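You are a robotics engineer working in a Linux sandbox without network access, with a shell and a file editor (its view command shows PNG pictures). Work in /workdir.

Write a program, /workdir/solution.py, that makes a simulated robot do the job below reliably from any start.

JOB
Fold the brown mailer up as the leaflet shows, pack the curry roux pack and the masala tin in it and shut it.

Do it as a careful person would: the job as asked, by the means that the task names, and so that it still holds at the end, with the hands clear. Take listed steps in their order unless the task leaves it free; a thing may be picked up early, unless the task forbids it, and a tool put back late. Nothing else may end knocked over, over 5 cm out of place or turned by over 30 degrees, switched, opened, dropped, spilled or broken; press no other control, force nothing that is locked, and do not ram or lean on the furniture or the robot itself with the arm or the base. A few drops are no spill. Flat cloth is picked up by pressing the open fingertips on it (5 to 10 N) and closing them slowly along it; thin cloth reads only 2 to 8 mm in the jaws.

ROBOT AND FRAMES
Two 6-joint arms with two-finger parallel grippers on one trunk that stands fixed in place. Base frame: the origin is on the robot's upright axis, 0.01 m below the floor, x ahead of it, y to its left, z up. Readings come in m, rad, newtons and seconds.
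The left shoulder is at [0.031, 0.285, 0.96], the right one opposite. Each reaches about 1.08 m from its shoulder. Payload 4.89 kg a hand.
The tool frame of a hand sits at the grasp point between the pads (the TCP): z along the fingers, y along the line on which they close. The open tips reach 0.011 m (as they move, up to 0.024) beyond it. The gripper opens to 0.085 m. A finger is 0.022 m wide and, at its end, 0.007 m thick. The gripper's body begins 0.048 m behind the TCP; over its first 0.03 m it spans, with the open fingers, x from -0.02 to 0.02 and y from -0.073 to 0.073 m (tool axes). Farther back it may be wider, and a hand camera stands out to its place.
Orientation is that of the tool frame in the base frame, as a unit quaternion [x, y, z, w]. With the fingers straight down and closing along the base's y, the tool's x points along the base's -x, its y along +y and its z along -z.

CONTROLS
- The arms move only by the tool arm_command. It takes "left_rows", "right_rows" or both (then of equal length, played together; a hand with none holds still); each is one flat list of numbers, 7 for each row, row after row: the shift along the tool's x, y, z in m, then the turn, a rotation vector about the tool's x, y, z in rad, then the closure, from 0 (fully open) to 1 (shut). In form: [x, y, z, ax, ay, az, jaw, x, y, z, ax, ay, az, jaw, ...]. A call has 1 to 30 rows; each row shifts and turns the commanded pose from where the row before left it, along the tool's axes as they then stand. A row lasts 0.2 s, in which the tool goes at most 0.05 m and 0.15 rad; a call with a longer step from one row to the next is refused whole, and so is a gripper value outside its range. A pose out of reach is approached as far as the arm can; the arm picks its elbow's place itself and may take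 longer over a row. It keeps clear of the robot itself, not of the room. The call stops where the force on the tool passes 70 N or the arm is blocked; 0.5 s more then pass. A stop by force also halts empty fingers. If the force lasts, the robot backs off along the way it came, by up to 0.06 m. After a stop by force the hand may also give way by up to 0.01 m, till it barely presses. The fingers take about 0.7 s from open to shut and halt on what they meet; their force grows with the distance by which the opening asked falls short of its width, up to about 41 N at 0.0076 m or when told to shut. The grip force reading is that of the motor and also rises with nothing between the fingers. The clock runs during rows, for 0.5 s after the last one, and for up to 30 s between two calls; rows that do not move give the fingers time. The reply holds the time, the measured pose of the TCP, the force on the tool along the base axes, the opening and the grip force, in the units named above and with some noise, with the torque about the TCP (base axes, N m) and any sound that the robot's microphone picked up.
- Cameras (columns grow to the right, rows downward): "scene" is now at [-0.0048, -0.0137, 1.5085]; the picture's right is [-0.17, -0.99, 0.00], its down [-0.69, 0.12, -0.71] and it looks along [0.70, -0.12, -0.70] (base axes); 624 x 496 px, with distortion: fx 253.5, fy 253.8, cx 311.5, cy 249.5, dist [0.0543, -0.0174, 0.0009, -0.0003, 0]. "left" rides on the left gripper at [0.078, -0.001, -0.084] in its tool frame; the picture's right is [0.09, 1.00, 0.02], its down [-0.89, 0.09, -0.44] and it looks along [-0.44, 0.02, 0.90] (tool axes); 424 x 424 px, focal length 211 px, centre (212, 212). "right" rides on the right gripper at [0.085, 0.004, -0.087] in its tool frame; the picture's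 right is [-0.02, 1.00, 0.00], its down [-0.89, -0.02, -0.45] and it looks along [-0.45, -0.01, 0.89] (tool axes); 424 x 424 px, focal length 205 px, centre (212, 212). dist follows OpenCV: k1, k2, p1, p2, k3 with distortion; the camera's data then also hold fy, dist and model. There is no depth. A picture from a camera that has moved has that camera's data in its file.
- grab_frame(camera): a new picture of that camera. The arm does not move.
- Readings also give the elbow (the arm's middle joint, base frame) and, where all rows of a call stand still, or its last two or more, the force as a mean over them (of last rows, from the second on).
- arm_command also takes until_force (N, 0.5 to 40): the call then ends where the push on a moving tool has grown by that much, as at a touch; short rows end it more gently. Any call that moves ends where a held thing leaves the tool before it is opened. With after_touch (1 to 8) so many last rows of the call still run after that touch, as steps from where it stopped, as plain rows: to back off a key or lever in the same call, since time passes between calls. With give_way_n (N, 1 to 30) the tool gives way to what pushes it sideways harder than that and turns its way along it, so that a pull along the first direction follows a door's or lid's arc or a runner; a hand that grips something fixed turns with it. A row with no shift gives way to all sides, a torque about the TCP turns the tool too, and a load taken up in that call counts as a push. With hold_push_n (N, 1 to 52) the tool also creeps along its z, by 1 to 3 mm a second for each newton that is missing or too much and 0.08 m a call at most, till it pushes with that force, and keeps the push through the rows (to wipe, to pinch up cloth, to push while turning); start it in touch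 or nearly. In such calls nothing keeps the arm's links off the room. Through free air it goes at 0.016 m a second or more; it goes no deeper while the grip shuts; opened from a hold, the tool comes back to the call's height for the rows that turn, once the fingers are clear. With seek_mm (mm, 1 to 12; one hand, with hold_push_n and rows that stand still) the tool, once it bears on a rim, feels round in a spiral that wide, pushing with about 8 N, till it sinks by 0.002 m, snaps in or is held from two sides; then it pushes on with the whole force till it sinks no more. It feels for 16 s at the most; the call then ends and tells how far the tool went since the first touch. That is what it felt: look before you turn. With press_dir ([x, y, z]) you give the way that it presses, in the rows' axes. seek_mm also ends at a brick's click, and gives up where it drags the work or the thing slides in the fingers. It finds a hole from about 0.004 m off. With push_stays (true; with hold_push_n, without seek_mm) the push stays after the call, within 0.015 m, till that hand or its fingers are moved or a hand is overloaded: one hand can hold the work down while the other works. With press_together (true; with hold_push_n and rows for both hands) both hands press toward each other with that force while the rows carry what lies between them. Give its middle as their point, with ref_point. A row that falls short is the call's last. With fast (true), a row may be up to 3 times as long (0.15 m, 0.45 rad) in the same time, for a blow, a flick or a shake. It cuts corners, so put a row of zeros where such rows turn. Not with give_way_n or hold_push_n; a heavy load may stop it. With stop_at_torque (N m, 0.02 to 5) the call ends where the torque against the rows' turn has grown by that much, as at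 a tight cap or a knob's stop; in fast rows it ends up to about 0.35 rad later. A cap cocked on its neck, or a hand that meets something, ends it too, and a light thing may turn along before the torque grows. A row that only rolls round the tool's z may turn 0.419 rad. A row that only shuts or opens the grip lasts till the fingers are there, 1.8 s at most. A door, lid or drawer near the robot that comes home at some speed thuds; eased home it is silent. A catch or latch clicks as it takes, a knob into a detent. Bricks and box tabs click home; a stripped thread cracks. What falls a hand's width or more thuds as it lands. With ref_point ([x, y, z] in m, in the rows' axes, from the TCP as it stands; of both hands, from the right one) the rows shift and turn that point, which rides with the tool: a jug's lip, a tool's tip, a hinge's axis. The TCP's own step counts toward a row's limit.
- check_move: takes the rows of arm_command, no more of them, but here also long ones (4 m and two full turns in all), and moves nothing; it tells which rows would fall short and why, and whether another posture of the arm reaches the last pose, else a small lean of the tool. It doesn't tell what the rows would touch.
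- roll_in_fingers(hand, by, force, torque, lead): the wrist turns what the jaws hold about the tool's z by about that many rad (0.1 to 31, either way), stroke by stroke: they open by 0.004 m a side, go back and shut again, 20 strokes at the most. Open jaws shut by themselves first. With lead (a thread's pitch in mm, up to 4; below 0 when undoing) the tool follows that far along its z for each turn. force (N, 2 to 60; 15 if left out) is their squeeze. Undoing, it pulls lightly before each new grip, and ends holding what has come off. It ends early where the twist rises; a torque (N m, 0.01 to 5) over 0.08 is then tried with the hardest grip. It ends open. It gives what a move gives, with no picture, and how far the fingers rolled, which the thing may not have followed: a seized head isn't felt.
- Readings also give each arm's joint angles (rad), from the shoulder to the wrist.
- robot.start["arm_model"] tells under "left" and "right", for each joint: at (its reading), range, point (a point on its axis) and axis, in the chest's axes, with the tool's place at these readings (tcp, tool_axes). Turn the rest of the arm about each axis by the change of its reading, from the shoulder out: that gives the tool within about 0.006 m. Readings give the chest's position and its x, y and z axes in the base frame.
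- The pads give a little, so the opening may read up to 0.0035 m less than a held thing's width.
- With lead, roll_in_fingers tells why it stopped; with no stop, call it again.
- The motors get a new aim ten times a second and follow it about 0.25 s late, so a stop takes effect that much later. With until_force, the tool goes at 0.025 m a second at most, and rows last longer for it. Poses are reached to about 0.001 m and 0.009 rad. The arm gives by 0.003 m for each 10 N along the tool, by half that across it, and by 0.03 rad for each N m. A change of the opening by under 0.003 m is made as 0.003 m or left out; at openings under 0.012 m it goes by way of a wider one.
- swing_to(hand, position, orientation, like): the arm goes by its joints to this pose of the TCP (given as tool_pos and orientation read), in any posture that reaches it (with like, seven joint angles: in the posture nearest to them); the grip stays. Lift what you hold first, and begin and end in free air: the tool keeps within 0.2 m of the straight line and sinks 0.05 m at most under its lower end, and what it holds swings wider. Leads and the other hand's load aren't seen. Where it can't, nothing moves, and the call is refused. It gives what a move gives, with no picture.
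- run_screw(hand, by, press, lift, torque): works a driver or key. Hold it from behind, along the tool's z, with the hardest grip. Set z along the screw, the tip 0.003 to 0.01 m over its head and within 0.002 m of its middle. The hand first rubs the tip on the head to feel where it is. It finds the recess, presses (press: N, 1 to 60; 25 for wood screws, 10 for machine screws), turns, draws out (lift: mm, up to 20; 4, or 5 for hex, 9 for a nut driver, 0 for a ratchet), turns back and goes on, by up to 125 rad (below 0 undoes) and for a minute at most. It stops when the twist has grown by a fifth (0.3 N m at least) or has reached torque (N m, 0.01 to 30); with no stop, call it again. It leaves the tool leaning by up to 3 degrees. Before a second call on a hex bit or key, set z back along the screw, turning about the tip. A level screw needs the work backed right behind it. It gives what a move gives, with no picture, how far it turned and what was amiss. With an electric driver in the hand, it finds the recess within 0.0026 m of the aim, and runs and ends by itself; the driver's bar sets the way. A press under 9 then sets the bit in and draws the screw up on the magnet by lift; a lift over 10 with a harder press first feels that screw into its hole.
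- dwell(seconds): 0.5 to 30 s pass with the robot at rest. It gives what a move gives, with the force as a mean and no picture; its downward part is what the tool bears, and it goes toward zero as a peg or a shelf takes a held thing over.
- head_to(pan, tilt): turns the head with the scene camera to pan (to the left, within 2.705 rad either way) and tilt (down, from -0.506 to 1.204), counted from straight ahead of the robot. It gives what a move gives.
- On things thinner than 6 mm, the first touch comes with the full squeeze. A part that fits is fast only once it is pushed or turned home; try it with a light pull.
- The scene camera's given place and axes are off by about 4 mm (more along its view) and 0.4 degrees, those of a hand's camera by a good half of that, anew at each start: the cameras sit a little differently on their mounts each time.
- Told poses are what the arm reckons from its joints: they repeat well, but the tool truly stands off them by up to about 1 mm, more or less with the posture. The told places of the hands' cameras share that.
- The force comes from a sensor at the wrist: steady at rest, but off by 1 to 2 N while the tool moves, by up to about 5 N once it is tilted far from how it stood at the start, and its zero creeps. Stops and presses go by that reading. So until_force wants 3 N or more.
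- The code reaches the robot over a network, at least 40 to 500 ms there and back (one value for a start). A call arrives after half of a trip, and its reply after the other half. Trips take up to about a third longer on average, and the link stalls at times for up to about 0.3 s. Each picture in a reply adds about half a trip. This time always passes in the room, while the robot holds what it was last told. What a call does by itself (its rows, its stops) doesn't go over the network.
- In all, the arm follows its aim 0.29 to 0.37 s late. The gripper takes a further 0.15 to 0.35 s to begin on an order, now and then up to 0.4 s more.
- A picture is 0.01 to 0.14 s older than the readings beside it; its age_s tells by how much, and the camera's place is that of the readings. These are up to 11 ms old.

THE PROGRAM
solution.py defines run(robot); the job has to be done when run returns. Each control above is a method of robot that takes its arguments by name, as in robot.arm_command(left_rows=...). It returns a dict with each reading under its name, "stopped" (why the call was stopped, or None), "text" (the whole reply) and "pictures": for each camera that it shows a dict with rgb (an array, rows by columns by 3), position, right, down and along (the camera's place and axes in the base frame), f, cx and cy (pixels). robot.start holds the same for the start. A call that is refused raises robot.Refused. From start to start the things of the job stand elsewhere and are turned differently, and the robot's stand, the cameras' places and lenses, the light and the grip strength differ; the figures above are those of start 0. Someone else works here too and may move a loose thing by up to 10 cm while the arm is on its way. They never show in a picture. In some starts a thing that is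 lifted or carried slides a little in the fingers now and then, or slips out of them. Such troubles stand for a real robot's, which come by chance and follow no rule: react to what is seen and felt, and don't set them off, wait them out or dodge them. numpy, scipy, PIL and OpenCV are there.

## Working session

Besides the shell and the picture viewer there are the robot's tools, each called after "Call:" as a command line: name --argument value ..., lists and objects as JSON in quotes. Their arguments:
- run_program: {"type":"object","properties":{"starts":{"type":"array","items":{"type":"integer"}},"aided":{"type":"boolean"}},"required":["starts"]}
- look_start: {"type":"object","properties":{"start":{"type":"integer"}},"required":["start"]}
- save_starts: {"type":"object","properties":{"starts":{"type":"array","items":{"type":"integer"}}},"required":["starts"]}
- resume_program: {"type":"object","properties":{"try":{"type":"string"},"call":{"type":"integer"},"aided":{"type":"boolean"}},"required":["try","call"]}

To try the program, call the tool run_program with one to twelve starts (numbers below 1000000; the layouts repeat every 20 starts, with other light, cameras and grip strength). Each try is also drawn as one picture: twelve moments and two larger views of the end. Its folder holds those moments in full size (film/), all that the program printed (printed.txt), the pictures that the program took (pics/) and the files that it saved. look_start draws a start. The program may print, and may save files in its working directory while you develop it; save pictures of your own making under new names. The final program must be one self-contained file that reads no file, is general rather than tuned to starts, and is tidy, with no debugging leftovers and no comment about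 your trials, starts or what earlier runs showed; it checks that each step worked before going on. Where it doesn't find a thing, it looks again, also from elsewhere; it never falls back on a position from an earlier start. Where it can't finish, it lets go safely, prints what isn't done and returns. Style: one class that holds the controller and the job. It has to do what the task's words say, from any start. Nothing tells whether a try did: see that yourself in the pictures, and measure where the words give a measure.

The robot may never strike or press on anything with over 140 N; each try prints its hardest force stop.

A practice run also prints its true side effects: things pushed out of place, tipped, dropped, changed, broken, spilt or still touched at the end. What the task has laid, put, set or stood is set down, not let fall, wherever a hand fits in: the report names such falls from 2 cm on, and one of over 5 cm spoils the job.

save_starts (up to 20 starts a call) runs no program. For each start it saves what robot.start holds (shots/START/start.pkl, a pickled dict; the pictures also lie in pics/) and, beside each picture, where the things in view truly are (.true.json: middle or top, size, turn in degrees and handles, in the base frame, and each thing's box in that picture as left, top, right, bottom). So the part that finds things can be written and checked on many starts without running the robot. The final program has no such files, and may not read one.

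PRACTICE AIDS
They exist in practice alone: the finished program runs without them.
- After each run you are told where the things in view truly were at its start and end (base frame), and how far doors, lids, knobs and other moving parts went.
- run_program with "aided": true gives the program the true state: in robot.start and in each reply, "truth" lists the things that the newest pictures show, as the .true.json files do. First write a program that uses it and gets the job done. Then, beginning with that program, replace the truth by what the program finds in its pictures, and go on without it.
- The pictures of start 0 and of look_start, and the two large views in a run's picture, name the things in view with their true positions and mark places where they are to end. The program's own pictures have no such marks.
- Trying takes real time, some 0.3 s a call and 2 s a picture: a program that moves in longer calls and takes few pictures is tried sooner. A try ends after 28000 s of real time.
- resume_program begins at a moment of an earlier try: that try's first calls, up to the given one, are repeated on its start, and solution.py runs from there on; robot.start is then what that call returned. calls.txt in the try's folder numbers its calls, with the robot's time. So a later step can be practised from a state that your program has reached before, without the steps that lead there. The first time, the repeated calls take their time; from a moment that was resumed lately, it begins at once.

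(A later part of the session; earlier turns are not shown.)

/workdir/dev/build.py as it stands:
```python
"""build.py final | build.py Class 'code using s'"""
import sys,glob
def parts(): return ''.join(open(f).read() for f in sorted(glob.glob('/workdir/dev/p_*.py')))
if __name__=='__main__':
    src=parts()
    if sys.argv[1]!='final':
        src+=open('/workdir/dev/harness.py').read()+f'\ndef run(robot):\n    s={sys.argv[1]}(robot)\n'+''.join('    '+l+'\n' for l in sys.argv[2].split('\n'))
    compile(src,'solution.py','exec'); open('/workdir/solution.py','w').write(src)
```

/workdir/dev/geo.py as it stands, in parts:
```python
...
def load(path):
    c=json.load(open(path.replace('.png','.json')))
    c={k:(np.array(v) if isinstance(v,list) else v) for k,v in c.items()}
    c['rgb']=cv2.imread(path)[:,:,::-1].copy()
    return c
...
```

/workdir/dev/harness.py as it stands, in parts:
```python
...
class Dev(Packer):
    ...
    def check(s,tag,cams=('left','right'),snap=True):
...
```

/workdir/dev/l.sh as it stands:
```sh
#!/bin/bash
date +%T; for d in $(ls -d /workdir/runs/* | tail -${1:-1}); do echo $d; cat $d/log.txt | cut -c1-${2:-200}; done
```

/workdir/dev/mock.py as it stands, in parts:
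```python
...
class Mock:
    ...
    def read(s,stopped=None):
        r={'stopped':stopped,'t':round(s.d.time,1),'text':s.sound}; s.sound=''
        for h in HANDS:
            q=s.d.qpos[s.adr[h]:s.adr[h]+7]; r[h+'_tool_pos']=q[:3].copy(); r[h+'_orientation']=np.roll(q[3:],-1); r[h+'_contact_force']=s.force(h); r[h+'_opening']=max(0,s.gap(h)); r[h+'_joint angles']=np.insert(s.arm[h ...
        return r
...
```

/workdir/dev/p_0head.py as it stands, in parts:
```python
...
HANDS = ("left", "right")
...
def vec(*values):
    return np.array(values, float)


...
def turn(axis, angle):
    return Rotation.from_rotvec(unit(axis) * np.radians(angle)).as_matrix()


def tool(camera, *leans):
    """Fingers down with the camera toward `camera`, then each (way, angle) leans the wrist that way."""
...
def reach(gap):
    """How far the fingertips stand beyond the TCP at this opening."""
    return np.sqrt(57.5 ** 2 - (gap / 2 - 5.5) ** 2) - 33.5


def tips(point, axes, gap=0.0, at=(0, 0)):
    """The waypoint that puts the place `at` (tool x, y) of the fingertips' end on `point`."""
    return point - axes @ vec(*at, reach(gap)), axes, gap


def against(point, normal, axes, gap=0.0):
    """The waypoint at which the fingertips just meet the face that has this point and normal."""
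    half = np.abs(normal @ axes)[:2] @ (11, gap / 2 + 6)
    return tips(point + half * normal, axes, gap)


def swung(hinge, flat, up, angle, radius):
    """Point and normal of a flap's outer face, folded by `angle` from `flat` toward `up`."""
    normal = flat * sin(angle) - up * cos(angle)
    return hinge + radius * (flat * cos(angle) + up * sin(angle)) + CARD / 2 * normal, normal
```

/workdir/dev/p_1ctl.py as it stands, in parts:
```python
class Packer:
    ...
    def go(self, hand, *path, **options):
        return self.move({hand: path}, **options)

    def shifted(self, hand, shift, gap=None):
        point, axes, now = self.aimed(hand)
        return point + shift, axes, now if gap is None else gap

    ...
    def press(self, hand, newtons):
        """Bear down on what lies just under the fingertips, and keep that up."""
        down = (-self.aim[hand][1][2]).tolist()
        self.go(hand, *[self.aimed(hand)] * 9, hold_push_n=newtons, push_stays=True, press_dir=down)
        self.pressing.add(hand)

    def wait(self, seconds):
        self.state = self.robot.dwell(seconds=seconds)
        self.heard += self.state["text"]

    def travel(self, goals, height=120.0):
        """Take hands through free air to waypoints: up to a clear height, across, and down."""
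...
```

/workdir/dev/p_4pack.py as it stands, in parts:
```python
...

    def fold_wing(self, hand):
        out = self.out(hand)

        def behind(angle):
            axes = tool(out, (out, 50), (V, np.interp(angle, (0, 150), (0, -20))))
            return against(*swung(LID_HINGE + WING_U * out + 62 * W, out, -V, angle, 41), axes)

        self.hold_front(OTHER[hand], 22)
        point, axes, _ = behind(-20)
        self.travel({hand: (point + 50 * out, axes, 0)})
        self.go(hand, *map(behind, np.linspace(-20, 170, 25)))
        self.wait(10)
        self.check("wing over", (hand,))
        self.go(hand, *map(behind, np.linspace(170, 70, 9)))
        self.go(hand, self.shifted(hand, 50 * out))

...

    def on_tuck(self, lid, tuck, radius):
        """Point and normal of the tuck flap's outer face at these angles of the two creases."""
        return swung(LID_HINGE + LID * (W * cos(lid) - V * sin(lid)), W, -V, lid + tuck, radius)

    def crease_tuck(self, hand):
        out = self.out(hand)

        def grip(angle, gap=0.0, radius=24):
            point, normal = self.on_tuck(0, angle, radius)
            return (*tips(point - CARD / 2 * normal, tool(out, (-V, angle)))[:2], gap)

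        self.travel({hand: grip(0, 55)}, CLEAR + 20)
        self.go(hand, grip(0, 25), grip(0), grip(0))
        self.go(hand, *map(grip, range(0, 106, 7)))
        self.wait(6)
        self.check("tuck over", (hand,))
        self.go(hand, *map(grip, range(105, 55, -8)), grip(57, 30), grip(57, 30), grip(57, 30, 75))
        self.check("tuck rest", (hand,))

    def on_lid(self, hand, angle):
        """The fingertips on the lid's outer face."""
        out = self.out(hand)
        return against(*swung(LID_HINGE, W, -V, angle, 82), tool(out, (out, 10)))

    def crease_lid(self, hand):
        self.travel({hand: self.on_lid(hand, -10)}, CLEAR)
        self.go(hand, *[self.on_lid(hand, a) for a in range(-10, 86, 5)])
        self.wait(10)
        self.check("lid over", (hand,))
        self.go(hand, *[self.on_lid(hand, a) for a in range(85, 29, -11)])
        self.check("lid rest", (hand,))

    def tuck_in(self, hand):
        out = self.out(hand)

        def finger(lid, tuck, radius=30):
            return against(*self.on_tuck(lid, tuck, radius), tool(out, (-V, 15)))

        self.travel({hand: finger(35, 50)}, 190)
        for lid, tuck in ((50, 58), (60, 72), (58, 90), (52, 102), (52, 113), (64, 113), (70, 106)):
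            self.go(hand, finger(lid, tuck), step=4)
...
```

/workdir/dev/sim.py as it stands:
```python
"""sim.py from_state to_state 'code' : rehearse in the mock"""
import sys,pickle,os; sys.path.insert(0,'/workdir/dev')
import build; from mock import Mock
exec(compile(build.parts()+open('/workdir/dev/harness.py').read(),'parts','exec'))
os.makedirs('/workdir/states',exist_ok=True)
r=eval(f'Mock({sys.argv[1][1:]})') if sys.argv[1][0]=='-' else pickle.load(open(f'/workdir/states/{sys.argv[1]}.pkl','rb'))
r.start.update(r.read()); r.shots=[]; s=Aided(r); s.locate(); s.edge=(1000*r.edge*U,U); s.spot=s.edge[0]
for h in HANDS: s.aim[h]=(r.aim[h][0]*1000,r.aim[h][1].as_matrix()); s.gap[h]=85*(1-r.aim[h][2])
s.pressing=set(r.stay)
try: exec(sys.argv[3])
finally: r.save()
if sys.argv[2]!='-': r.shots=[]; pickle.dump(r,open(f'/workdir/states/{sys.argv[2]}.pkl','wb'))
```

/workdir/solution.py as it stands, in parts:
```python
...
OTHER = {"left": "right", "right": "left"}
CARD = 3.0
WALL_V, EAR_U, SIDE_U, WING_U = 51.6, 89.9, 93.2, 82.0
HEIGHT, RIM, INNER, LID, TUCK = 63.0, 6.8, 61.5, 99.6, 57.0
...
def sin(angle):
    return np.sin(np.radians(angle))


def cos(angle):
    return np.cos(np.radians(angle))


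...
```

View /workdir/start0/pics/000_scene.png

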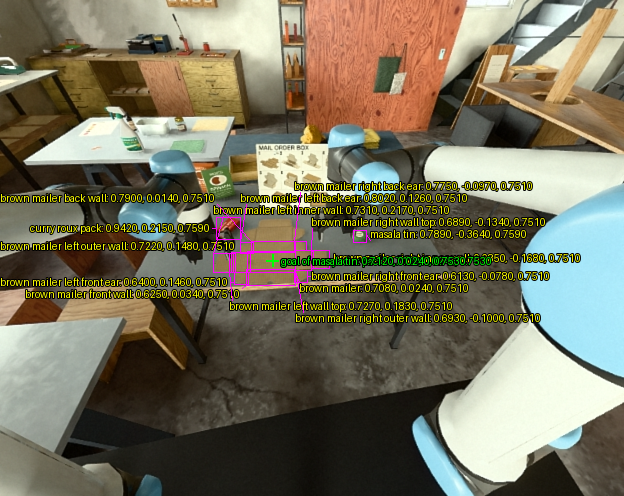

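```bash
cd /workdir && python3 - <<'E'
s=open('dev/p_4pack.py').read()
i=s.index('    def fold_wing(self, hand):')
s=s[:i]+'''    def on_tuck(self, lid, tuck, radius):
        """Point and normal of the tuck flap's outer face at these angles of the two creases."""
        return swung(LID_HINGE + LID * (W * cos(lid) - V * sin(lid)), W, -V, lid + tuck, radius)

    def tuck_grip(self, hand, angle=0.0, gap=0.0, radius=24):
        """The fingers astride the tuck flap of the upright lid."""
        out = self.out(hand)
        point, normal = self.on_tuck(0, angle, radius)
        return (*tips(point - CARD / 2 * normal + 15 * out, tool(out, (out, 15), (-V, angle)))[:2], gap)

    def fold_wing(self, hand):
        """Steady the lid by its tuck flap, and push a wing round."""
        other, out = OTHER[hand], self.out(hand)

        def behind(angle):
            axes = tool(out, (out, 55), (V, np.interp(angle, (0, 150), (0, -20))))
            return against(*swung(LID_HINGE + WING_U * out + 58 * W, out, -V, angle, 41), axes)

        point, axes, _ = behind(-25)
        self.travel({hand: (point + 60 * out, axes, 0)}, height=0)
        self.travel({other: self.tuck_grip(other, gap=70)}, CLEAR + 20)
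        self.go(other, *[self.tuck_grip(other, gap=gap) for gap in (35, 0, 0)])
        self.go(hand, *map(behind, np.linspace(-25, 170, 25)))
        self.wait(10)
        self.check("wing over", (hand,))
        self.go(hand, *map(behind, np.linspace(170, 70, 9)))
        self.go(hand, self.shifted(hand, 50 * out))

    def release_tuck(self, hand, angle):
        self.go(hand, *[self.tuck_grip(hand, angle, 35, radius) for radius in (24, 24, 80)])

    def hold_rim(self, hand):
        """Bear down on a side wall's outer corner, clear of the lid."""
        out = self.out(hand)
        self.travel({hand: tips(89 * out - 25 * V + 70 * W, tool(out, (out, 22)), at=(-11, 0))})
        self.press(hand, 35)

    def crease_tuck(self, hand):
        self.go(hand, *[self.tuck_grip(hand, a) for a in range(0, 106, 7)])
        self.wait(6)
        self.check("tuck over", (hand,))
        self.go(hand, *[self.tuck_grip(hand, a) for a in range(105, 55, -8)])
        self.release_tuck(hand, 57)
        self.check("tuck rest", (hand,))

    def on_lid(self, hand, angle):
        """The fingertips on the lid's outer face."""
        out = self.out(hand)
        return against(*swung(LID_HINGE - 20 * out, W, -V, angle, 82), tool(out, (out, 15)))

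    def crease_lid(self, hand):
        self.travel({hand: self.on_lid(hand, -10)}, CLEAR)
        self.go(hand, *[self.on_lid(hand, a) for a in range(-10, 86, 5)])
        self.wait(10)
        self.check("lid over", (hand,))
        self.go(hand, *[self.on_lid(hand, a) for a in range(85, 29, -11)])
        self.check("lid rest", (hand,))

    def tuck_in(self, hand):
        out = self.out(hand)

        def finger(lid, tuck, radius=30):
            point, normal = self.on_tuck(lid, tuck, radius)
            return against(point - 30 * out, normal, tool(out, (out, 15), (-V, 25)))

        self.travel({hand: finger(35, 50)}, 190)
        for lid, tuck in ((50, 58), (60, 72), (58, 90), (52, 102), (52, 113), (64, 113), (70, 106)):
            self.go(hand, finger(lid, tuck), step=4)
            self.check(f"tuck {lid} {tuck}", (hand,))
        self.go(hand, self.shifted(hand, -15 * V), step=4)
        self.check("tuck left", (hand,))
        self.travel({hand: self.on_lid(hand, 50)}, 160)
        self.go(hand, *[self.on_lid(hand, a) for a in range(50, 91, 4)])
        self.press(hand, 15)
        self.wait(10)
        self.check("pressed", (hand,))
        self.travel({hand: self.shifted(hand, 80 * W)})
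        self.wait(3)
        self.check("shut", (hand,))
'''
open('dev/p_4pack.py','w').write(s)
E
python3 dev/sim.py e g 's.az=-140; s.flat=False
s.travel({h:s.parked(h) for h in HANDS},CLEAR)
s.fold_wing("right"); s.release_tuck("left",0); s.travel({"left":s.parked("left")},CLEAR+20); s.fold_wing("left"); s.hold_rim("left"); s.crease_tuck("right")' 2>&1 | grep -v astray | cut -c1-420; cp pics/m.png pics/m1.png
python3 dev/sim.py g f 's.az=-100; s.el=10; s.flat=False
s.crease_lid("right"); s.tuck_in("right")' 2>&1 | grep -v astray | cut -c1-420
```

```text
[201.6] wing over: F=89 B=89 lfe=90 rfe=90 lbe=90 rbe=90 LO=90 LT=88 LI=92 RO=90 RT=88 RI=92 lid=3 rw=159 tuck=-2 | [-2.   4.8  1.9] yaw 0 tilt 0 Fl [-3.6  4.5  0.8] Fr [ 3.6 -4.5 -1. ] gaps 3.0 0.0
        l+face|tuck flap:47 l+pad|tuck flap:9 l-face|tuck flap:44 l-pad|tuck flap:15 linner|lBear:1 linner|lFear:1 pack|base:3 r+pad|rlid wing:4 r-follower|lid:5 r-pad|rlid wing:4 rinner|rBear:1 rinner|rFear:1 tin|pack:1 {'arms': 240}
[221.0] wing over: B=91 lid=2 lw=158 rw=94 | [0.  9.  1.8] yaw -1 tilt 0 Fl [-1.5 -7.1 -3.1] Fr [1.6 6.6 2.4] gaps 0.1 2.9
        l+face|tuck flap:43 l+follower|llid wing:5 l+pad|llid wing:3 l+pad|tuck flap:13 l-face|tuck flap:38 l-pad|llid wing:3 l-pad|tuck flap:11 linner|lBear:1 linner|lFear:1 pack|base:2 r+face|tuck flap:45 r+pad|tuck flap:12 r-face|tuck flap:45 r-follower|lid:5 r-pad|rlid wing:2 r-pad|tuck flap:13 rinner|rBear:1 rinner|rFear:1 tin|pack:1 {'arms': 240}
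[231.9] tuck over: B=88 lid=5 lw=93 tuck=101 | [0.1 3.4 1.5] yaw 0 tilt 0 Fl [-1.  -0.  34.8] Fr [ 0.1 -0.9 -0.1] gaps 0.4 3.0
        l+follower|llid wing:7 l+pad|llid wing:2 l+pad|lwall top:17 l-pad|lwall top:16 linner|lBear:1 linner|lFear:1 pack|base:1 r+face|tuck flap:44 r+pad|tuck flap:17 r-face|tuck flap:44 r-pad|tuck flap:17 rinner|rBear:1 rinner|rFear:1 tin|pack:0 {'arms': 213, 'right LOW': -34}
[234.6] tuck rest: B=89 lid=3 tuck=58 | [0.1 3.4 1.5] yaw 0 tilt 0 Fl [-0.9 -0.  34.7] Fr [0. 0. 0.] gaps 0.4 35.0
        l+pad|lwall top:16 l-pad|lwall top:16 pack|base:1 r+face|tuck flap:41 r+pad|tuck flap:0 r-face|tuck flap:42 r-pad|tuck flap:1 rinner|rBear:1 rinner|rFear:1 {'right LOW': -34, 'arms': 213}
[242.8] lid over: F=90 B=91 lfe=90 rfe=90 lbe=90 rbe=90 LO=89 LT=88 LI=92 RO=90 RT=88 RI=92 lid=84 lw=93 rw=94 tuck=58 | [ 11.7 -41.8   7. ] yaw -24 tilt 3 Fl [ 5.4 -0.8 33.2] Fr [1.1 5.1 6.2] gaps 0.0 0.0
        l+pad|lwall top:16 l-pad|lwall top:30 linner|lBear:4 linner|lFear:3 lwall top|Bwall:5 pack|base:2 pack|Fwall:0 r+pad|lid:6 rinner|rBear:1 rinner|rFear:1 rwall top|Bwall:3 tin|pack:1 {'arms': 167}
[244.2] lid rest: lid=52 | [ 11.7 -42.9   8.9] yaw -24 tilt 5 Fl [-0.2  2.  32.6] Fr [0. 0. 0.] gaps 0.0 2.7
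        l-pad|lwall top:30 linner|lBear:4 linner|lFear:3 lwall top|Bwall:4 pack|base:1 r+pad|lid:6 rinner|rBear:1 rinner|rFear:1 rwall top|Bwall:3 tin|pack:0 tuck flap|Fwall:2 {'arms': 167}
[248.5] tuck 50 58: lid=58 | [ 11.7 -42.9   8.1] yaw -24 tilt 4 Fl [ 0.3  1.7 32.2] Fr [0. 0. 0.] gaps 0.0 0.4
        l-pad|lwall top:30 linner|lBear:2 linner|lFear:1 lwall top|Bwall:0 pack|base:1 r+pad|lid:2 rinner|rBear:1 rinner|rFear:1 rwall top|Bwall:0 tin|pack:0 {'arms': 186}
[250.2] tuck 60 72: lid=74 | [ 11.8 -43.    7.3] yaw -24 tilt 4 Fl [ 1.2  1.2 32.2] Fr [0. 0. 0.] gaps 0.0 0.0
        l-pad|lwall top:29 linner|lBear:2 linner|lFear:2 lwall top|Bwall:2 pack|base:1 r+pad|lid:2 rinner|rBear:1 rinner|rFear:1 rwall top|Bwall:2 tin|pack:0 {'arms': 181}
[250.8] tuck 58 90:  | [ 11.8 -43.    7.2] yaw -24 tilt 4 Fl [ 1.4  0.9 32.1] Fr [0.1 2.2 1.8] gaps 0.0 0.0
        l-pad|lwall top:29 linner|lBear:3 linner|lFear:2 lwall top|Bwall:1 pack|base:1 r+pad|lid:2 rinner|rBear:1 rinner|rFear:0 rwall top|Bwall:1 tin|pack:0 {'arms': 178}
[251.6] tuck 52 102: lid=69 | [ 11.8 -43.    7.2] yaw -24 tilt 4 Fl [ 1.2  1.4 32. ] Fr [0. 0. 0.] gaps 0.0 2.6
        l-pad|lwall top:29 linner|lBear:2 linner|lFear:2 lwall top|Bwall:2 pack|base:1 r+pad|lid:1 rinner|rBear:1 rinner|rFear:0 rwall top|Bwall:2 tin|pack:0 {'arms': 176}
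[252.3] tuck 52 113: lid=68 | [ 11.8 -43.    7.1] yaw -24 tilt 3 Fl [ 0.9  1.  31.9] Fr [0. 0. 0.] gaps 0.0 0.0
        l-pad|lwall top:29 linner|lBear:2 linner|lFear:2 lwall top|Bwall:1 pack|base:1 r+pad|lid:1 rinner|rBear:1 rinner|rFear:0 rwall top|Bwall:1 tin|pack:0 {'arms': 173}
[253.7] tuck 64 113: F=91 lid=85 tuck=57 | [ 11.9 -45.1   6.3] yaw -26 tilt 3 Fl [ 4.8 -0.3 31.8] Fr [1.1 3.2 4.2] gaps 0.0 0.4
        l-pad|lwall top:29 linner|Bwall:1 linner|lBear:3 linner|lFear:3 lwall top|Bwall:3 pack|base:1 r+pad|lid:4 rinner|Bwall:0 rinner|rBear:1 rinner|rFear:1 rwall top|Bwall:3 tin|pack:0 tuck flap|Fwall:2 {'arms': 172}
[254.6] tuck 70 106: lid=87 tuck=45 | [ 10.3 -53.6   1.5] yaw -30 tilt 0 Fl [ 2.9 -0.5 26. ] Fr [ 1.6  4.6 13.6] gaps 0.0 0.0
        l-pad|louter:22 l-pad|lwall top:26 linner|Bwall:1 linner|lBear:4 linner|lFear:3 lwall top|Bwall:5 lwall top|Fwall:2 pack|base:2 r+pad|lid:14 rinner|Bwall:1 rinner|rBear:0 rinner|rFear:0 rwall top|Bwall:5 rwall top|Fwall:2 tin|pack:1 tuck flap|Fwall:8 {'arms': 172}
[255.6] tuck left: tuck=43 | [  9.7 -61.6   3.4] yaw -34 tilt 9 Fl [0. 0. 0.] Fr [-0.1  0.7 17. ] gaps 0.0 0.0
        l-pad|louter:21 linner|Bwall:1 linner|lBear:2 linner|lFear:2 lwall top|Bwall:5 lwall top|Fwall:2 pack|base:1 r+pad|lid:17 rinner|Bwall:1 rinner|rBear:0 rinner|rFear:0 rwall top|Bwall:5 rwall top|Fwall:2 tuck flap|Fwall:10 {'arms': 175}
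[262.8] pressed: tuck=50 | [  7.2 -62.8   1.5] yaw -34 tilt 0 Fl [0. 0. 0.] Fr [-1.4  0.1 15. ] gaps 0.0 0.0
        linner|lBear:1 linner|lFear:1 lwall top|Bwall:2 lwall top|Fwall:1 pack|base:1 r+pad|lid:15 rinner|rBear:1 rinner|rFear:1 rwall top|Bwall:2 rwall top|Fwall:1 tuck flap|Fwall:5 {'arms': 165}
[265.8] shut: lid=54 tuck=58 | [  5.4 -65.2   1.5] yaw -33 tilt 0 Fl [0. 0. 0.] Fr [0. 0. 0.] gaps 0.0 0.0
        linner|lBear:1 linner|lFear:1 lwall top|Bwall:1 pack|base:1 r+pad|lid:2 rinner|rBear:1 rinner|rFear:1 rwall top|Bwall:1 {'arms': 167}
```

```bash
cd /workdir && sed -i 's/tips(89 \* out - 25 \* V + 70 \* W/tips(89 * out + 5 * V + 70 * W/; s/self.press(hand, 35)/self.press(hand, 40)/; s/LID_HINGE - 20 \* out, W/LID_HINGE - 55 * out, W/; s/point - 30 \* out, normal/point - 50 * out, normal/' dev/p_4pack.py
cat > dev/f.sh <<'E'
grep -v astray | sed -E 's/ [lr](inner|wall top)\|[lr]?[BF](ear|wall):[0-9]\b//g; s/ (pack\|base|tin\|pack):[0-9]\b//g' | cut -c1-330
E
python3 dev/sim.py e g 's.az=-140; s.flat=False; s.quiet=True
s.travel({h:s.parked(h) for h in HANDS},CLEAR)
s.fold_wing("right"); s.release_tuck("left",0); s.travel({"left":s.parked("left")},CLEAR+20); s.fold_wing("left"); s.quiet=False; s.check("w"); s.hold_rim("left"); s.crease_tuck("right")' 2>&1 | sh dev/f.sh; cp pics/m.png pics/m1.png
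python3 dev/sim.py g f 's.az=-100; s.el=10; s.flat=False
s.crease_lid("right"); s.tuck_in("right")' 2>&1 | sh dev/f.sh
```

```text
[223.7] w: F=90 B=91 lfe=90 rfe=90 lbe=90 rbe=90 LO=90 LT=88 LI=92 RO=90 RT=88 RI=92 lw=93 rw=94 tuck=-1 | [0.1 3.7 1.5] yaw 0 tilt 0 Fl [0. 0. 0.] Fr [ 0.1  0.2 -0.4] gaps 0.0 3.0
        l+follower|llid wing:7 l+pad|llid wing:2 r+face|tuck flap:42 r+pad|tuck flap:17 r-face|tuck flap:42 r-pad|tuck flap:7 {'arms': 240}
[231.9] tuck over: B=88 lid=5 tuck=102 | [0.1 3.3 1.5] yaw 0 tilt 0 Fl [-1.   0.1 39.8] Fr [-1.2 -0.8 -0.8] gaps 0.5 3.0
        l+pad|lwall top:19 l-pad|lwall top:19 r+face|tuck flap:44 r+pad|tuck flap:9 r-face|tuck flap:43 r-pad|tuck flap:16 {'arms': 225, 'right LOW': -34}
[234.6] tuck rest: B=89 lid=3 tuck=58 | [0.1 3.3 1.5] yaw 0 tilt 0 Fl [-1.   0.1 39.7] Fr [0. 0. 0.] gaps 0.4 35.0
        l+pad|lwall top:19 l-pad|lwall top:19 r+face|tuck flap:40 r+pad|tuck flap:0 r-face|tuck flap:40 r-pad|tuck flap:9 {'right LOW': -34, 'arms': 225}
[242.8] lid over: F=90 B=91 lfe=91 rfe=90 lbe=91 rbe=90 LO=90 LT=88 LI=92 RO=90 RT=88 RI=92 lid=84 lw=93 rw=94 tuck=58 | [ 0.  -0.   1.5] yaw 0 tilt 0 Fl [-1.3  0.  39.3] Fr [0.1 2.4 2.8] gaps 0.2 0.0
        l+pad|lwall top:19 l-pad|lwall top:18 r+pad|lid:5 {'arms': 136}
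[244.2] lid rest: lid=52 | [ 0.  -0.   1.5] yaw 0 tilt 0 Fl [-0.9  0.1 39.3] Fr [0. 0. 0.] gaps 0.1 2.7
        l+pad|lwall top:18 l-pad|lwall top:18 {'arms': 136}
[248.5] tuck 50 58:  | [ 0.  -0.   1.5] yaw 0 tilt 0 Fl [-1.   0.1 39.1] Fr [0. 0. 0.] gaps 0.1 0.5
        l+pad|lwall top:18 l-pad|lwall top:18 {'arms': 168}
[250.2] tuck 60 72: B=88 lid=62 tuck=68 | [ 0.  -0.   1.5] yaw 0 tilt 0 Fl [-4.4  0.1 39.1] Fr [-0.  -0.   0.5] gaps 0.0 0.0
        l+pad|lwall top:19 l-pad|lwall top:19 louter|lBear:4 louter|lFear:0 r-pad|tuck flap:1 {'arms': 183}
[250.8] tuck 58 90: B=84 lid=67 tuck=70 | [ 0.  -0.   1.5] yaw 0 tilt 0 Fl [-1.2  0.1 39. ] Fr [ 0.6 -1.5  0.9] gaps 0.0 0.0
        l+pad|lwall top:18 l-pad|lwall top:18 louter|lFear:0 r-pad|tuck flap:2 {'arms': 178}
[251.6] tuck 52 102: B=83 lid=61 tuck=86 | [ 0.  -0.   1.5] yaw 0 tilt 0 Fl [-1.3  0.1 39. ] Fr [ 0.5 -2.7  1.5] gaps 0.0 2.4
        l+pad|lwall top:18 l-pad|lwall top:18 louter|lFear:0 r-pad|tuck flap:3 {'arms': 175}
[252.3] tuck 52 113: lid=63 tuck=91 | [ 0.  -0.   1.5] yaw 0 tilt 0 Fl [-1.4  0.1 39. ] Fr [ 0.4 -3.9  1.7] gaps 0.0 0.0
        l+pad|lwall top:18 l-pad|lwall top:18 louter|lFear:0 r-pad|tuck flap:4 {'arms': 172}
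[253.7] tuck 64 113: F=84 LT=87 LI=93 lid=73 tuck=95 | [0.  0.  1.5] yaw 0 tilt 0 Fl [-1.5  0.1 38.9] Fr [ 0.8 -4.1  1.4] gaps 0.0 0.2
        l+pad|lwall top:18 l-pad|lwall top:18 louter|lFear:0 r-pad|tuck flap:5 tuck flap|Fwall:2 {'arms': 171}
[254.6] tuck 70 106: F=83 tuck=92 | [0.  0.  1.5] yaw 0 tilt 0 Fl [-1.6  0.1 38.9] Fr [-0.4 -2.   1. ] gaps 0.0 0.0
        l+pad|lwall top:18 l-pad|lwall top:18 r-pad|tuck flap:4 {'arms': 172}
[255.6] tuck left: lid=70 tuck=80 | [0.  0.  1.5] yaw 0 tilt 0 Fl [-1.6  0.1 38.8] Fr [ 0.4 -1.5  0.5] gaps 0.0 0.0
        l+pad|lwall top:18 l-pad|lwall top:18 r-pad|tuck flap:2 {'arms': 175}
[263.3] pressed: F=86 B=82 lfe=90 lbe=90 LT=85 LI=94 RT=85 RI=94 lid=51 tuck=58 | [-70.3 143.3   1.5] yaw 88 tilt 0 Fl [0. 0. 0.] Fr [0. 0. 0.] gaps 0.0 0.0
        l+pad|lwall top:37 l-pad|lwall top:18 lwall top|lBear:17 r+pad|tuck flap:1 r-pad|tuck flap:19 rwall top|rBear:15 {'arms': 130}
[266.4] shut:  | [-70.3 143.3   1.5] yaw 88 tilt 0 Fl [0. 0. 0.] Fr [0. 0. 0.] gaps 0.0 0.0
        lwall top|lBear:11 rwall top|rBear:11 {'arms': 130}
```

View /workdir/pics/m.png

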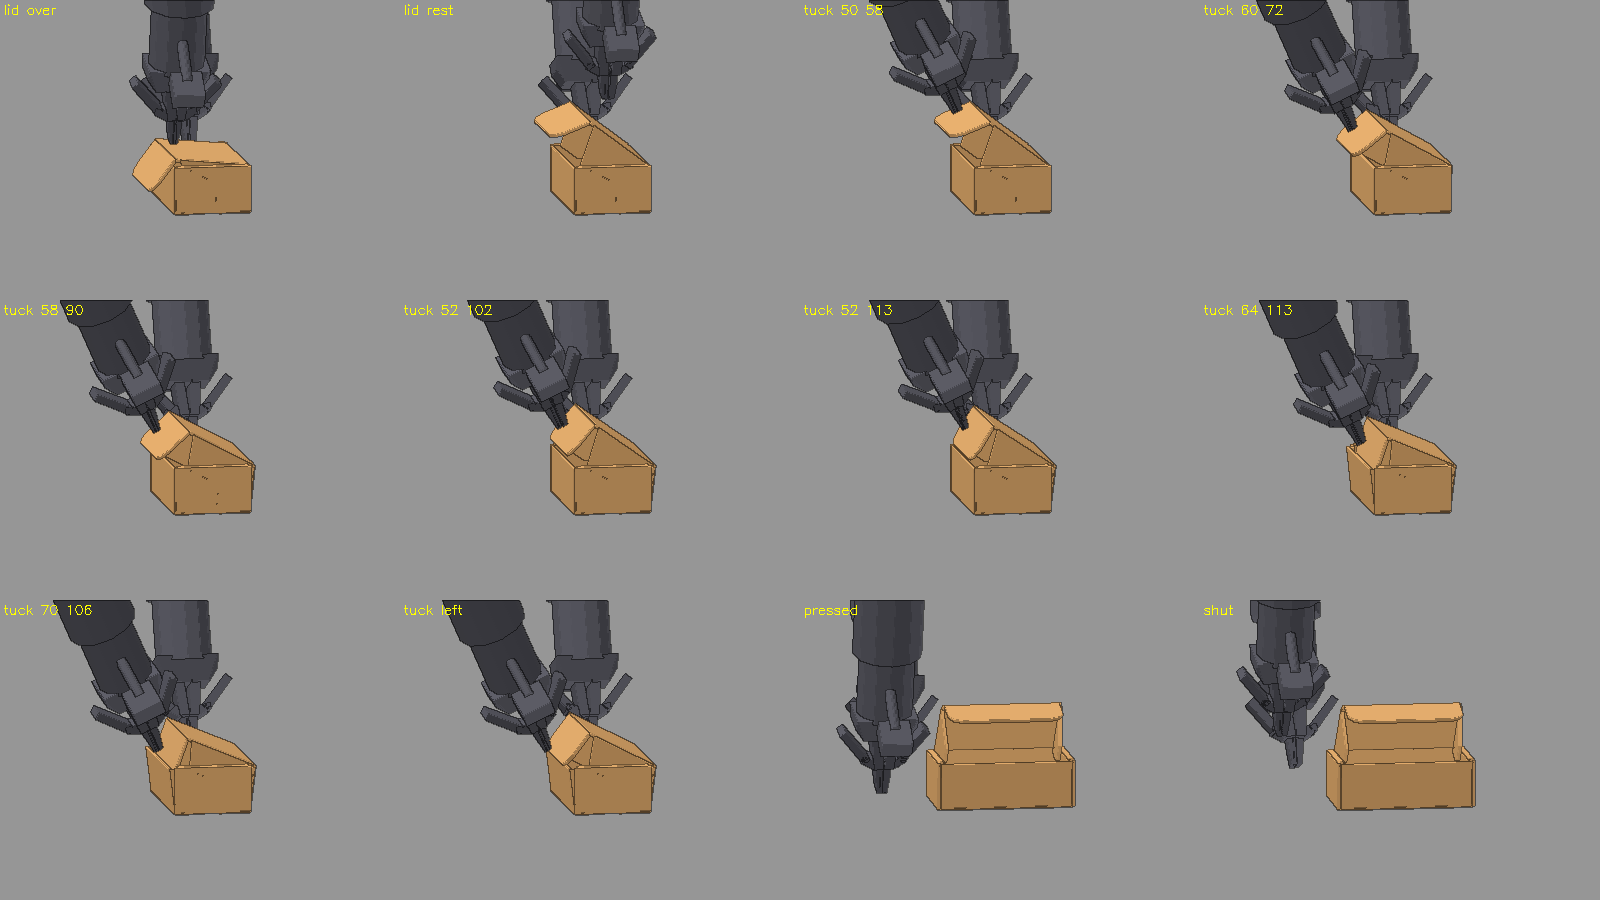

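```bash
cd /workdir && python3 dev/build.py Aided 's.resume(741.); s.holder="left"; s.edge=(vec(600,0,0),U)
for h in ("right","left"): s.lift_side(h); s.square_back(h); s.roll_side(h)
s.face_robot(); s.check("faced")
s.pack("left",PACK); s.pack("right",TIN)
s.travel({h:s.parked(h) for h in HANDS},CLEAR); s.check("before wings"); s.locate()
s.fold_wing("right"); s.release_tuck("left",0); s.travel({"left":s.parked("left")},CLEAR+20); s.fold_wing("left"); s.check("wings"); s.locate(); s.hold_rim("left"); s.crease_tuck("right"); s.crease_lid("right")'
```

```text
(no output)
```

Call:
resume_program --try "022_start7" --call 80 --aided true

```text
start 7: the program ran to its end; ended at 629 s after 156 calls; force stops 0; side effects: order box left inner is still touched; order box left dust is still touched; picture: runs/026_start7/film.png
truly, at the start (base frame, m): brown mailer middle [0.753, 0.076, 0.742], turned -86.0 degrees; curry roux pack middle [0.983, 0.39, 0.75], turned 91.0 degrees; brown mailer inside top [0.757, 0.077, 0.744], turned -86.0 degrees; masala tin middle [0.907, -0.109, 0.749], turned -24.0 degrees; brown mailer right inner wall middle [0.767, -0.117, 0.742], turned to -0.0 degrees (shut 90.0, open 0.0); brown mailer right wall top middle [0.764, -0.083, 0.742], turned to -0.0 degrees (shut 90.0, open 0.0); brown mailer left inner wall middle [0.738, 0.27, 0.742], turned to -0.0 degrees (shut 90.0, open 0.0); brown mailer right front ear middle [0.679, -0.042, 0.742], turned to -0.0 degrees (shut 90.0, open 0.0); brown mailer right outer wall middle [0.762, -0.048, 0.742], turned to -0.0 degrees (shut 90.0, open 0.0); brown mailer left wall top middle [0.741, 0.236, 0.742], turned to -0.0 degrees (shut 90.0, open 0.0); brown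 mailer left front ear middle [0.663, 0.183, 0.742], turned to -0.0 degrees (shut 90.0, open 0.0); brown mailer left outer wall middle [0.744, 0.201, 0.742], turned to -0.0 degrees (shut 90.0, open 0.0); brown mailer right back ear middle [0.842, -0.03, 0.742], turned to 0.0 degrees (shut 90.0, open 0.0); brown mailer left back ear middle [0.826, 0.195, 0.742], turned to 0.0 degrees (shut 90.0, open 0.0); brown mailer front wall middle [0.67, 0.07, 0.742], turned to 0.0 degrees (shut 90.0, open 0.0); brown mailer right lid wing middle [0.924, -0.016, 0.742], turned to 0.0 degrees (shut 90.0, open 0.0)
truly, at the end (base frame, m): brown mailer left inner wall middle [0.647, 0.105, 0.764], turned to 55.6 degrees (shut 90.0, open 0.0); brown mailer left outer wall middle [0.648, 0.108, 0.748], turned to 10.4 degrees (shut 90.0, open 0.0); brown mailer left back ear middle [0.674, 0.07, 0.772], turned to 95.6 degrees (shut 90.0, open 0.0); brown mailer left wall top middle [0.649, 0.137, 0.757], turned to 106.1 degrees (shut 90.0, open 0.0); brown mailer left lid wing middle [0.659, 0.082, 0.841], turned to -40.5 degrees (shut 90.0, open 0.0); brown mailer lid middle [0.648, -0.017, 0.828], turned to 61.4 degrees (shut 90.0, open 0.0); brown mailer tuck flap middle [0.577, -0.014, 0.843], turned to 44.6 degrees (shut 90.0, open 0.0); brown mailer front wall middle [0.591, -0.015, 0.773], turned to 89.8 degrees (shut 90.0, open 0.0); brown mailer back wall middle [0.693, -0.019, 0.774], turned to 91.2 degrees (shut 90.0, open 0.0); brown mailer right lid wing middle [0.634, -0.094, 0.808], turned to 100.5 degrees (shut 90.0, open 0.0); brown mailer right wall top middle [0.638, -0.107, 0.805], turned to 86.9 degrees (shut 90.0, open 0.0); brown mailer right inner wall middle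 [0.638, -0.103, 0.775], turned to 92.4 degrees (shut 90.0, open 0.0); brown mailer right outer wall middle [0.638, -0.11, 0.774], turned to 89.6 degrees (shut 90.0, open 0.0)
truly, parts that move: brown mailer right inner wall turns from 90 (shut) to 0 (open) degrees: -0 at the start, -0 to 109.7 on the way, 92.4 at the end; brown mailer right wall top turns from 90 (shut) to 0 (open) degrees: -0 at the start, -0 to 89.6 on the way, 86.9 at the end; brown mailer left inner wall turns from 90 (shut) to 0 (open) degrees: -0 at the start, -0 to 73.4 on the way, 55.6 at the end; brown mailer right front ear turns from 90 (shut) to 0 (open) degrees: -0 at the start, -0 to 100.4 on the way, 89.6 at the end; brown mailer right outer wall turns from 90 (shut) to 0 (open) degrees: -0 at the start, -0 to 90.7 on the way, 89.6 at the end; brown mailer left wall top turns from 90 (shut) to 0 (open) degrees: -0 at the start, -0 to 106.4 on the way, 106.1 at the end; brown mailer left front ear turns from 90 (shut) to 0 (open) degrees: -0 at the start, -0 to 109.8 on the way, 109.8 at the end; brown mailer left outer wall turns from 90 (shut) to 0 (open) degrees: -0 at the start, -0 to 90.4 on the way, 10.4 at the end
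```

```bash
cd /workdir; sh dev/l.sh | grep -v astray | cut -c1-260
```

```text
14:25:43
/workdir/runs/026_start7
    frame [725.7   0.4 741. ] 89.83379294447325
[300.3] 1 outer up: F=90 B=91 lfe=99 rfe=100 rbe=93 LO=90 LT=63 LI=2 lid=2 lw=-2 | [ 0.5 -0.4  1. ] yaw -1 tilt 0 Fl [ 0.6 -0.  10.1] Fr [-0.8  4.8 19.7] gaps 3.2 0.0
[316.1] 2 home: B=90 LT=89 LI=73 lid=-0 tuck=1 | [-9.2 -2.3  1. ] yaw -1 tilt 0 Fl [21.3  1.7  3.4] Fr [-17.2  -0.2  18.3] gaps 0.0 0.0
[318.6] 3 rim level: LO=89 LT=92 LI=71 | [-12.5  -3.6   1. ] yaw -1 tilt 0 Fl [18.1  0.6 10.7] Fr [-14.4   1.8  16.1] gaps 0.0 0.0
[321.4] 4 rim pressed:  | [-12.5  -3.6   1. ] yaw -1 tilt 0 Fl [15.9 -1.3  9.4] Fr [-13.5   4.3  27.7] gaps 0.0 0.0
[327.6] 5 side done: B=88 lfe=90 lbe=90 LO=52 LT=56 LI=41 | [-9.4 -3.3  1. ] yaw -1 tilt 0 Fl [-0.9  0.6  0. ] Fr [-0.   0.3 -0.4] gaps 0.0 0.0
[381.8] 6 outer up: B=81 RO=91 RT=62 RI=2 rw=5 | [-0.2 -1.5  1. ] yaw -1 tilt 0 Fl [-0.4  3.5 20.2] Fr [-2.5 -1.6  6. ] gaps 0.0 2.9
[396.1] 7 home: F=89 rfe=90 rbe=90 LO=45 RT=70 RI=110 | [ 2.9 -1.8  1. ] yaw -1 tilt 0 Fl [ 9.8 -0.5 17.1] Fr [-17.7   1.6  -3.8] gaps 0.0 0.0
[398.5] 8 rim level: B=82 RT=79 RI=101 | [ 3.9 -1.5  1. ] yaw -2 tilt 0 Fl [11.9 -1.  16.8] Fr [-15.5   1.2   3.6] gaps 0.0 0.0
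    t 401.3 TEXT ['heard: click']
[401.3] 9 rim pressed: B=83 RT=85 RI=96 | [ 3.9 -1.5  1. ] yaw -2 tilt 0 Fl [11.8  2.9 27.7] Fr [-15.2  -0.4   1.7] gaps 0.0 0.0
[409.3] 10 side done: B=88 LI=39 RO=90 RT=90 RI=90 | [ 1.5 -0.   1. ] yaw -2 tilt 0 Fl [ 0.3 -0.  -0.6] Fr [-0.6 -0.6 -1.5] gaps 0.0 0.0
[424.4] 11 carried: F=90 LO=43 LT=53 | [0. 0. 1.] yaw 0 tilt 0 Fl [ 0.2 -0.5 -0.9] Fr [ 0.2 -0.1  0.7] gaps 0.0 50.4
[424.4] 12 faced:  | [0.1 0.3 1. ] yaw 0 tilt 0 Fl [ 0.2 -0.5 -0.9] Fr [ 0.2 -0.1  0.7] gaps 0.0 50.4
    gripped 50.0 49.6 14.0
    weight [-0.2  0.3 -1.7] 49.6
[460.4] 13 over box:  | [0.1 0.3 1. ] yaw 0 tilt 0 Fl [-0.6 -0.1 -0.9] Fr [0.5 0.  0.1] gaps 49.6 0.0
[464.8] 14 down: lid=-2 | [0.1 2.3 1. ] yaw 0 tilt 0 Fl [-0.1  0.2  0.6] Fr [ 0.2 -0.2 -0.1] gaps 49.6 0.0
    tips [ 0.4 -5.8 20. ] curry roux pack [ 0.1 -5.7 20. ] 0.11763005827492634 3
[467.4] 15 let go: F=89 B=88 lid=-3 | [ 0.1 -0.7  1. ] yaw 0 tilt 0 Fl [-0.2 -0.2 -0.2] Fr [ 0.3 -0.1  0. ] gaps 57.9 0.0
    tips [ 0.4 -6.2 21.6] curry roux pack [ 0.1 -6.7 12. ] -0.8823699417250737 0
[469.7] 16 packed: lid=-2 | [0.1 0.3 1. ] yaw 0 tilt 0 Fl [-0.2 -0.4 -0.3] Fr [ 0.5 -0.3 -0.1] gaps 57.9 0.0
    tips [  0.6 -10.9 111.9] curry roux pack [ 0.1 -6.7 12. ] -0.8823699417250737 0
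    gripped 57.0 56.800000000000004 16.8
    weight [0.3 0.3 0.5] 56.800000000000004
[498.5] 17 over box:  | [0.1 0.3 1. ] yaw 0 tilt 0 Fl [ 0.6  0.3 -0.7] Fr [ 0.4 -0.3  1.1] gaps 0.0 56.8
[503.0] 18 down:  | [0.1 0.3 1. ] yaw 0 tilt 0 Fl [ 0.9 -0.2 -0.9] Fr [ 0.2 -0.3  1. ] gaps 0.0 56.8
    tips [-0.4  0.4 28.3] masala tin [ 0.1  0.3 30. ] 14.117630058274926 0
[505.6] 19 let go:  | [0.1 0.3 1. ] yaw 0 tilt 0 Fl [ 0.4  0.3 -0.5] Fr [ 0.1 -0.3  1.4] gaps 0.0 65.6
    tips [-0.4  0.5 30.4] masala tin [ 0.1  0.3 30. ] 14.117630058274926 0
[508.0] 20 packed:  | [0.1 0.3 1. ] yaw 0 tilt 0 Fl [ 1.   0.3 -0.9] Fr [0.2 0.2 0.9] gaps 0.0 65.6
    tips [ -0.4   0.4 120.7] masala tin [ 0.1  0.3 30. ] 14.117630058274926 0
[514.0] 21 before wings:  | [0.1 0.3 1. ] yaw 0 tilt 0 Fl [0.3 0.7 0.4] Fr [ 0.7 -0.4  0.3] gaps 0.0 0.0
[541.0] 22 wing over: B=89 lid=0 rw=168 | [-1.   0.3  1. ] yaw 0 tilt 0 Fl [-2.5  2.6 -0.7] Fr [ 4.5 -1.1 -2.8] gaps 3.2 0.0
[577.4] 23 wing over: B=83 LO=50 LT=51 LI=37 RT=88 lid=-4 lw=30 rw=101 tuck=19 | [ 48.3 -40.3  13. ] yaw 16 tilt 7 Fl [-18.    2.1   2.7] Fr [18.1 -2.   4.7] gaps 0.0 9.6
[581.4] 24 wings: B=86 LO=52 LT=50 RI=91 lid=-3 lw=13 tuck=11 | [  9.3 -31.6   9. ] yaw 0 tilt 6 Fl [ 1.5  0.4 -1. ] Fr [ 1.3 -0.8  1.3] gaps 0.0 3.2
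[599.0] 25 tuck over: B=89 lbe=86 LO=37 LT=99 LI=21 lid=4 lw=-16 tuck=102 | [4.6 5.  2. ] yaw 0 tilt 1 Fl [-8.7 -1.7 37.2] Fr [7.3 4.8 1.8] gaps 0.0 3.2
[605.1] 26 tuck rest: lbe=90 LO=36 lid=-2 lw=-8 tuck=55 | [5.6 5.  1. ] yaw 0 tilt 0 Fl [-8.1 -1.6 38. ] Fr [1.8 1.7 1.2] gaps 0.0 34.7
[625.8] 27 lid over: B=91 lbe=106 LO=14 LT=106 LI=54 RT=87 RI=92 lid=87 lw=-50 tuck=25 | Fl [-2.5  0.5  1.3] Fr [ 3.2  2.4 20.3] gaps 0.0 0.0
[628.9] 28 lid rest: lbe=96 LO=10 LI=56 lid=61 lw=-40 tuck=45 | Fl [-0.5  0.8  0.2] Fr [ 0.6 -0.1 -0.4] gaps 0.0 0.0
```

```bash
cd /workdir && cat > dev/k.py <<'E'
"""k.py run n... : finger tips in the true box frame at checks"""
import sys,pickle,glob; sys.path.insert(0,'/workdir/dev')
exec(open('/workdir/dev/p_0head.py').read()); np.set_printoptions(precision=1,suppress=True,linewidth=200)
d=glob.glob(f'/workdir/runs/{int(sys.argv[1]):03d}_*')[0]
for n in sys.argv[2:]:
    c=pickle.load(open(glob.glob(f'{d}/**/chk_{int(n):03d}.pkl',recursive=True)[0],'rb')); m=c['truth'].get('brown mailer'); st=c['state']
    o,A=(vec(m['centre'][0]*1000,m['centre'][1]*1000,c['origin'][2]),turn(W,m['yaw'])) if m else (c['origin'],c['axes'])
    out=[c['tag']]
    for h in HANDS:
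        R=A.T@Rotation.from_quat(st[h+'_orientation']).as_matrix(); p=(1000*np.array(st[h+'_tool_pos'])-o)@A+R[:,2]*reach(1000*st[h+'_opening'])
        out+=[h[0],p-11*R[:,0],p+11*R[:,0],'F',np.array(st[h+'_contact_force'])@A]
    print(*out)
E
python3 dev/k.py 26 1 2 3 6 7 8 9; ls runs/025*/ runs/025*/* | head -30; cat $(find runs/025* -name log.txt) | grep -v astray | cut -c1-220
```

```text
1 outer up l [ 33.9 -51.1  38.5] [ 55.1 -50.9  32.7] F [ 0.6 -0.  10.1] r [-82.6   1.8  72. ] [-101.6    3.9   61.1] F [-0.8  4.8 19.7]
2 home l [-77.6   0.3  37.9] [-58.3   2.4  27.6] F [21.3  2.   3.4] r [-80.    1.5  72.2] [-99.2   3.7  61.6] F [-17.2  -0.4  18.3]
3 rim level l [-77.2  -0.1  34.8] [-58.3   2.2  23.8] F [18.1  0.9 10.7] r [-72.7   3.4  67.6] [-94.6   3.8  65.5] F [-14.4   1.6  16.1]
6 outer up l [81.7  3.9 71.6] [100.7   6.5  60.7] F [-0.5  3.5 20.2] r [-34.3 -51.3  37.9] [-55.6 -51.4  32.2] F [-2.5 -1.6  6. ]
7 home l [83.4  2.7 70.3] [102.4   5.4  59.6] F [ 9.8 -0.4 17.1] r [85.9  3.2 34.3] [66.4  4.9 24.2] F [-17.7   1.5  -3.8]
8 rim level l [80.8  4.4 67.4] [102.6   5.6  65.3] F [11.9 -0.6 16.8] r [85.9  3.2 30.9] [66.6  4.5 20.4] F [-15.5   0.8   3.6]
9 rim pressed l [80.7  4.3 66.7] [102.6   5.4  64.6] F [11.8  3.3 27.7] r [86.   3.3 30.1] [66.6  4.6 19.7] F [-15.2  -0.8   1.7]
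runs/025_start7/calls.txt
runs/025_start7/chk_001.pkl
runs/025_start7/chk_002.pkl
runs/025_start7/chk_003.pkl
runs/025_start7/chk_004.pkl
runs/025_start7/chk_005.pkl
runs/025_start7/chk_006.pkl
runs/025_start7/chk_007.pkl
runs/025_start7/chk_008.pkl
runs/025_start7/chk_009.pkl
runs/025_start7/chk_010.pkl
runs/025_start7/chk_011.pkl
runs/025_start7/chk_012.pkl
runs/025_start7/chk_013.pkl
runs/025_start7/chk_014.pkl
runs/025_start7/film.png
runs/025_start7/log.txt
runs/025_start7/printed.txt
runs/025_start7/solution.py

runs/025_start7/:
calls.txt
chk_001.pkl
chk_002.pkl
chk_003.pkl
chk_004.pkl
chk_005.pkl
chk_006.pkl
chk_007.pkl
chk_008.pkl
    frame [725.7   0.4 741. ] 89.83379294447325
[293.4] 1 risen: F=90 B=91 lfe=99 rfe=100 rbe=93 LO=84 LT=33 LI=1 lid=1 lw=-2 | [-0.4 -1.3  1. ] yaw 0 tilt 0 Fl [-1.   1.4 10.2] Fr [-1.5 -0.7 -2.6] gaps 2.9 0.0
[296.0] 2 on corner: LO=90 LT=52 | [-0.4 -1.3  1. ] yaw 0 tilt 0 Fl [-1.3  0.9  9.7] Fr [-3.   0.5  0.7] gaps 2.9 0.0
[298.8] 3 outer up: LT=62 | [-0.4 -1.3  1. ] yaw 0 tilt 0 Fl [-1.1  0.6  9.5] Fr [-0.8  3.7 15.8] gaps 2.9 0.0
[310.0] 4 inner 65: B=89 LT=99 LI=54 tuck=1 | [-0.4 -1.3  1. ] yaw 0 tilt 0 Fl [ 1.3 -0.7  0.7] Fr [-2.8  2.3 16.3] gaps 0.0 0.0
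[312.8] 5 home -6: F=89 LO=89 LI=63 | [-0.4 -1.3  1. ] yaw 0 tilt 0 Fl [11.2 -0.4 -1.3] Fr [-7.4  2.2 15.9] gaps 0.0 0.0
[314.9] 6 home 0: lfe=89 lbe=89 LT=84 LI=83 | [-2.4 -1.3  1. ] yaw 0 tilt 0 Fl [13.1  0.  -3. ] Fr [-10.5   1.6  16.4] gaps 0.0 0.0
    t 316.5 TEXT ['the left forearm leant on something, up to 6 N']
[316.5] 7 home 3: LO=90 LT=70 LI=103 | [-2.4 -1.3  1. ] yaw 1 tilt 0 Fl [ 9.8  0.8 -4.5] Fr [-8.   0.8 15.9] gaps 0.0 0.0
    t 318.1 TEXT ['the left forearm leant on something, up to 9 N']
[318.1] 8 home 6: LT=69 LI=109 | [-3.4 -0.3  2. ] yaw 1 tilt 1 Fl [ 7.5  0.8 -4.3] Fr [-11.    0.9  16.5] gaps 0.0 0.0
    t 319.8 TEXT ['the left forearm leant on something, up to 11 N']
[319.8] 9 home 9: LT=72 LI=108 lid=2 | [-3.4 -0.3  3. ] yaw 2 tilt 1 Fl [11.1  0.8 -4. ] Fr [-12.6   0.8  16.3] gaps 0.0 0.0
    t 321.4 TEXT ['the left forearm leant on something, up to 7 N']
[321.4] 10 home 12: lid=1 | [-5.4  0.7  1. ] yaw 2 tilt 0 Fl [16.3 -0.4 -4. ] Fr [-13.4   1.   16.6] gaps 0.0 0.0
    t 323.2 TEXT ['heard: click']
[323.2] 11 rim level: LT=84 LI=95 | [-7.4 -0.3  1. ] yaw 3 tilt 0 Fl [ 19.1   2.  -11.3] Fr [-20.2  -0.2  17.6] gaps 0.0 0.0
[326.0] 12 rim pressed: LT=87 LI=92 | [-7.4 -0.3  1. ] yaw 3 tilt 0 Fl [ 19.3   2.2 -12.9] Fr [-19.5   2.1  25.3] gaps 0.0 0.0
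[330.6] 13 backed: lfe=91 lbe=91 LT=93 LI=86 | [-7.4 -0.3  1. ] yaw 3 tilt 0 Fl [ 6.9 -0.1 -5.2] Fr [-13.5  -0.4  24.2] gaps 0.0 0.0
[337.9] 14 side done: lfe=90 lbe=90 | [-5.4  1.7  1. ] yaw 3 tilt 0 Fl [-0.4  0.4 -0.3] Fr [-0.3  0.1 -0.1] gaps 0.0 0.0
```

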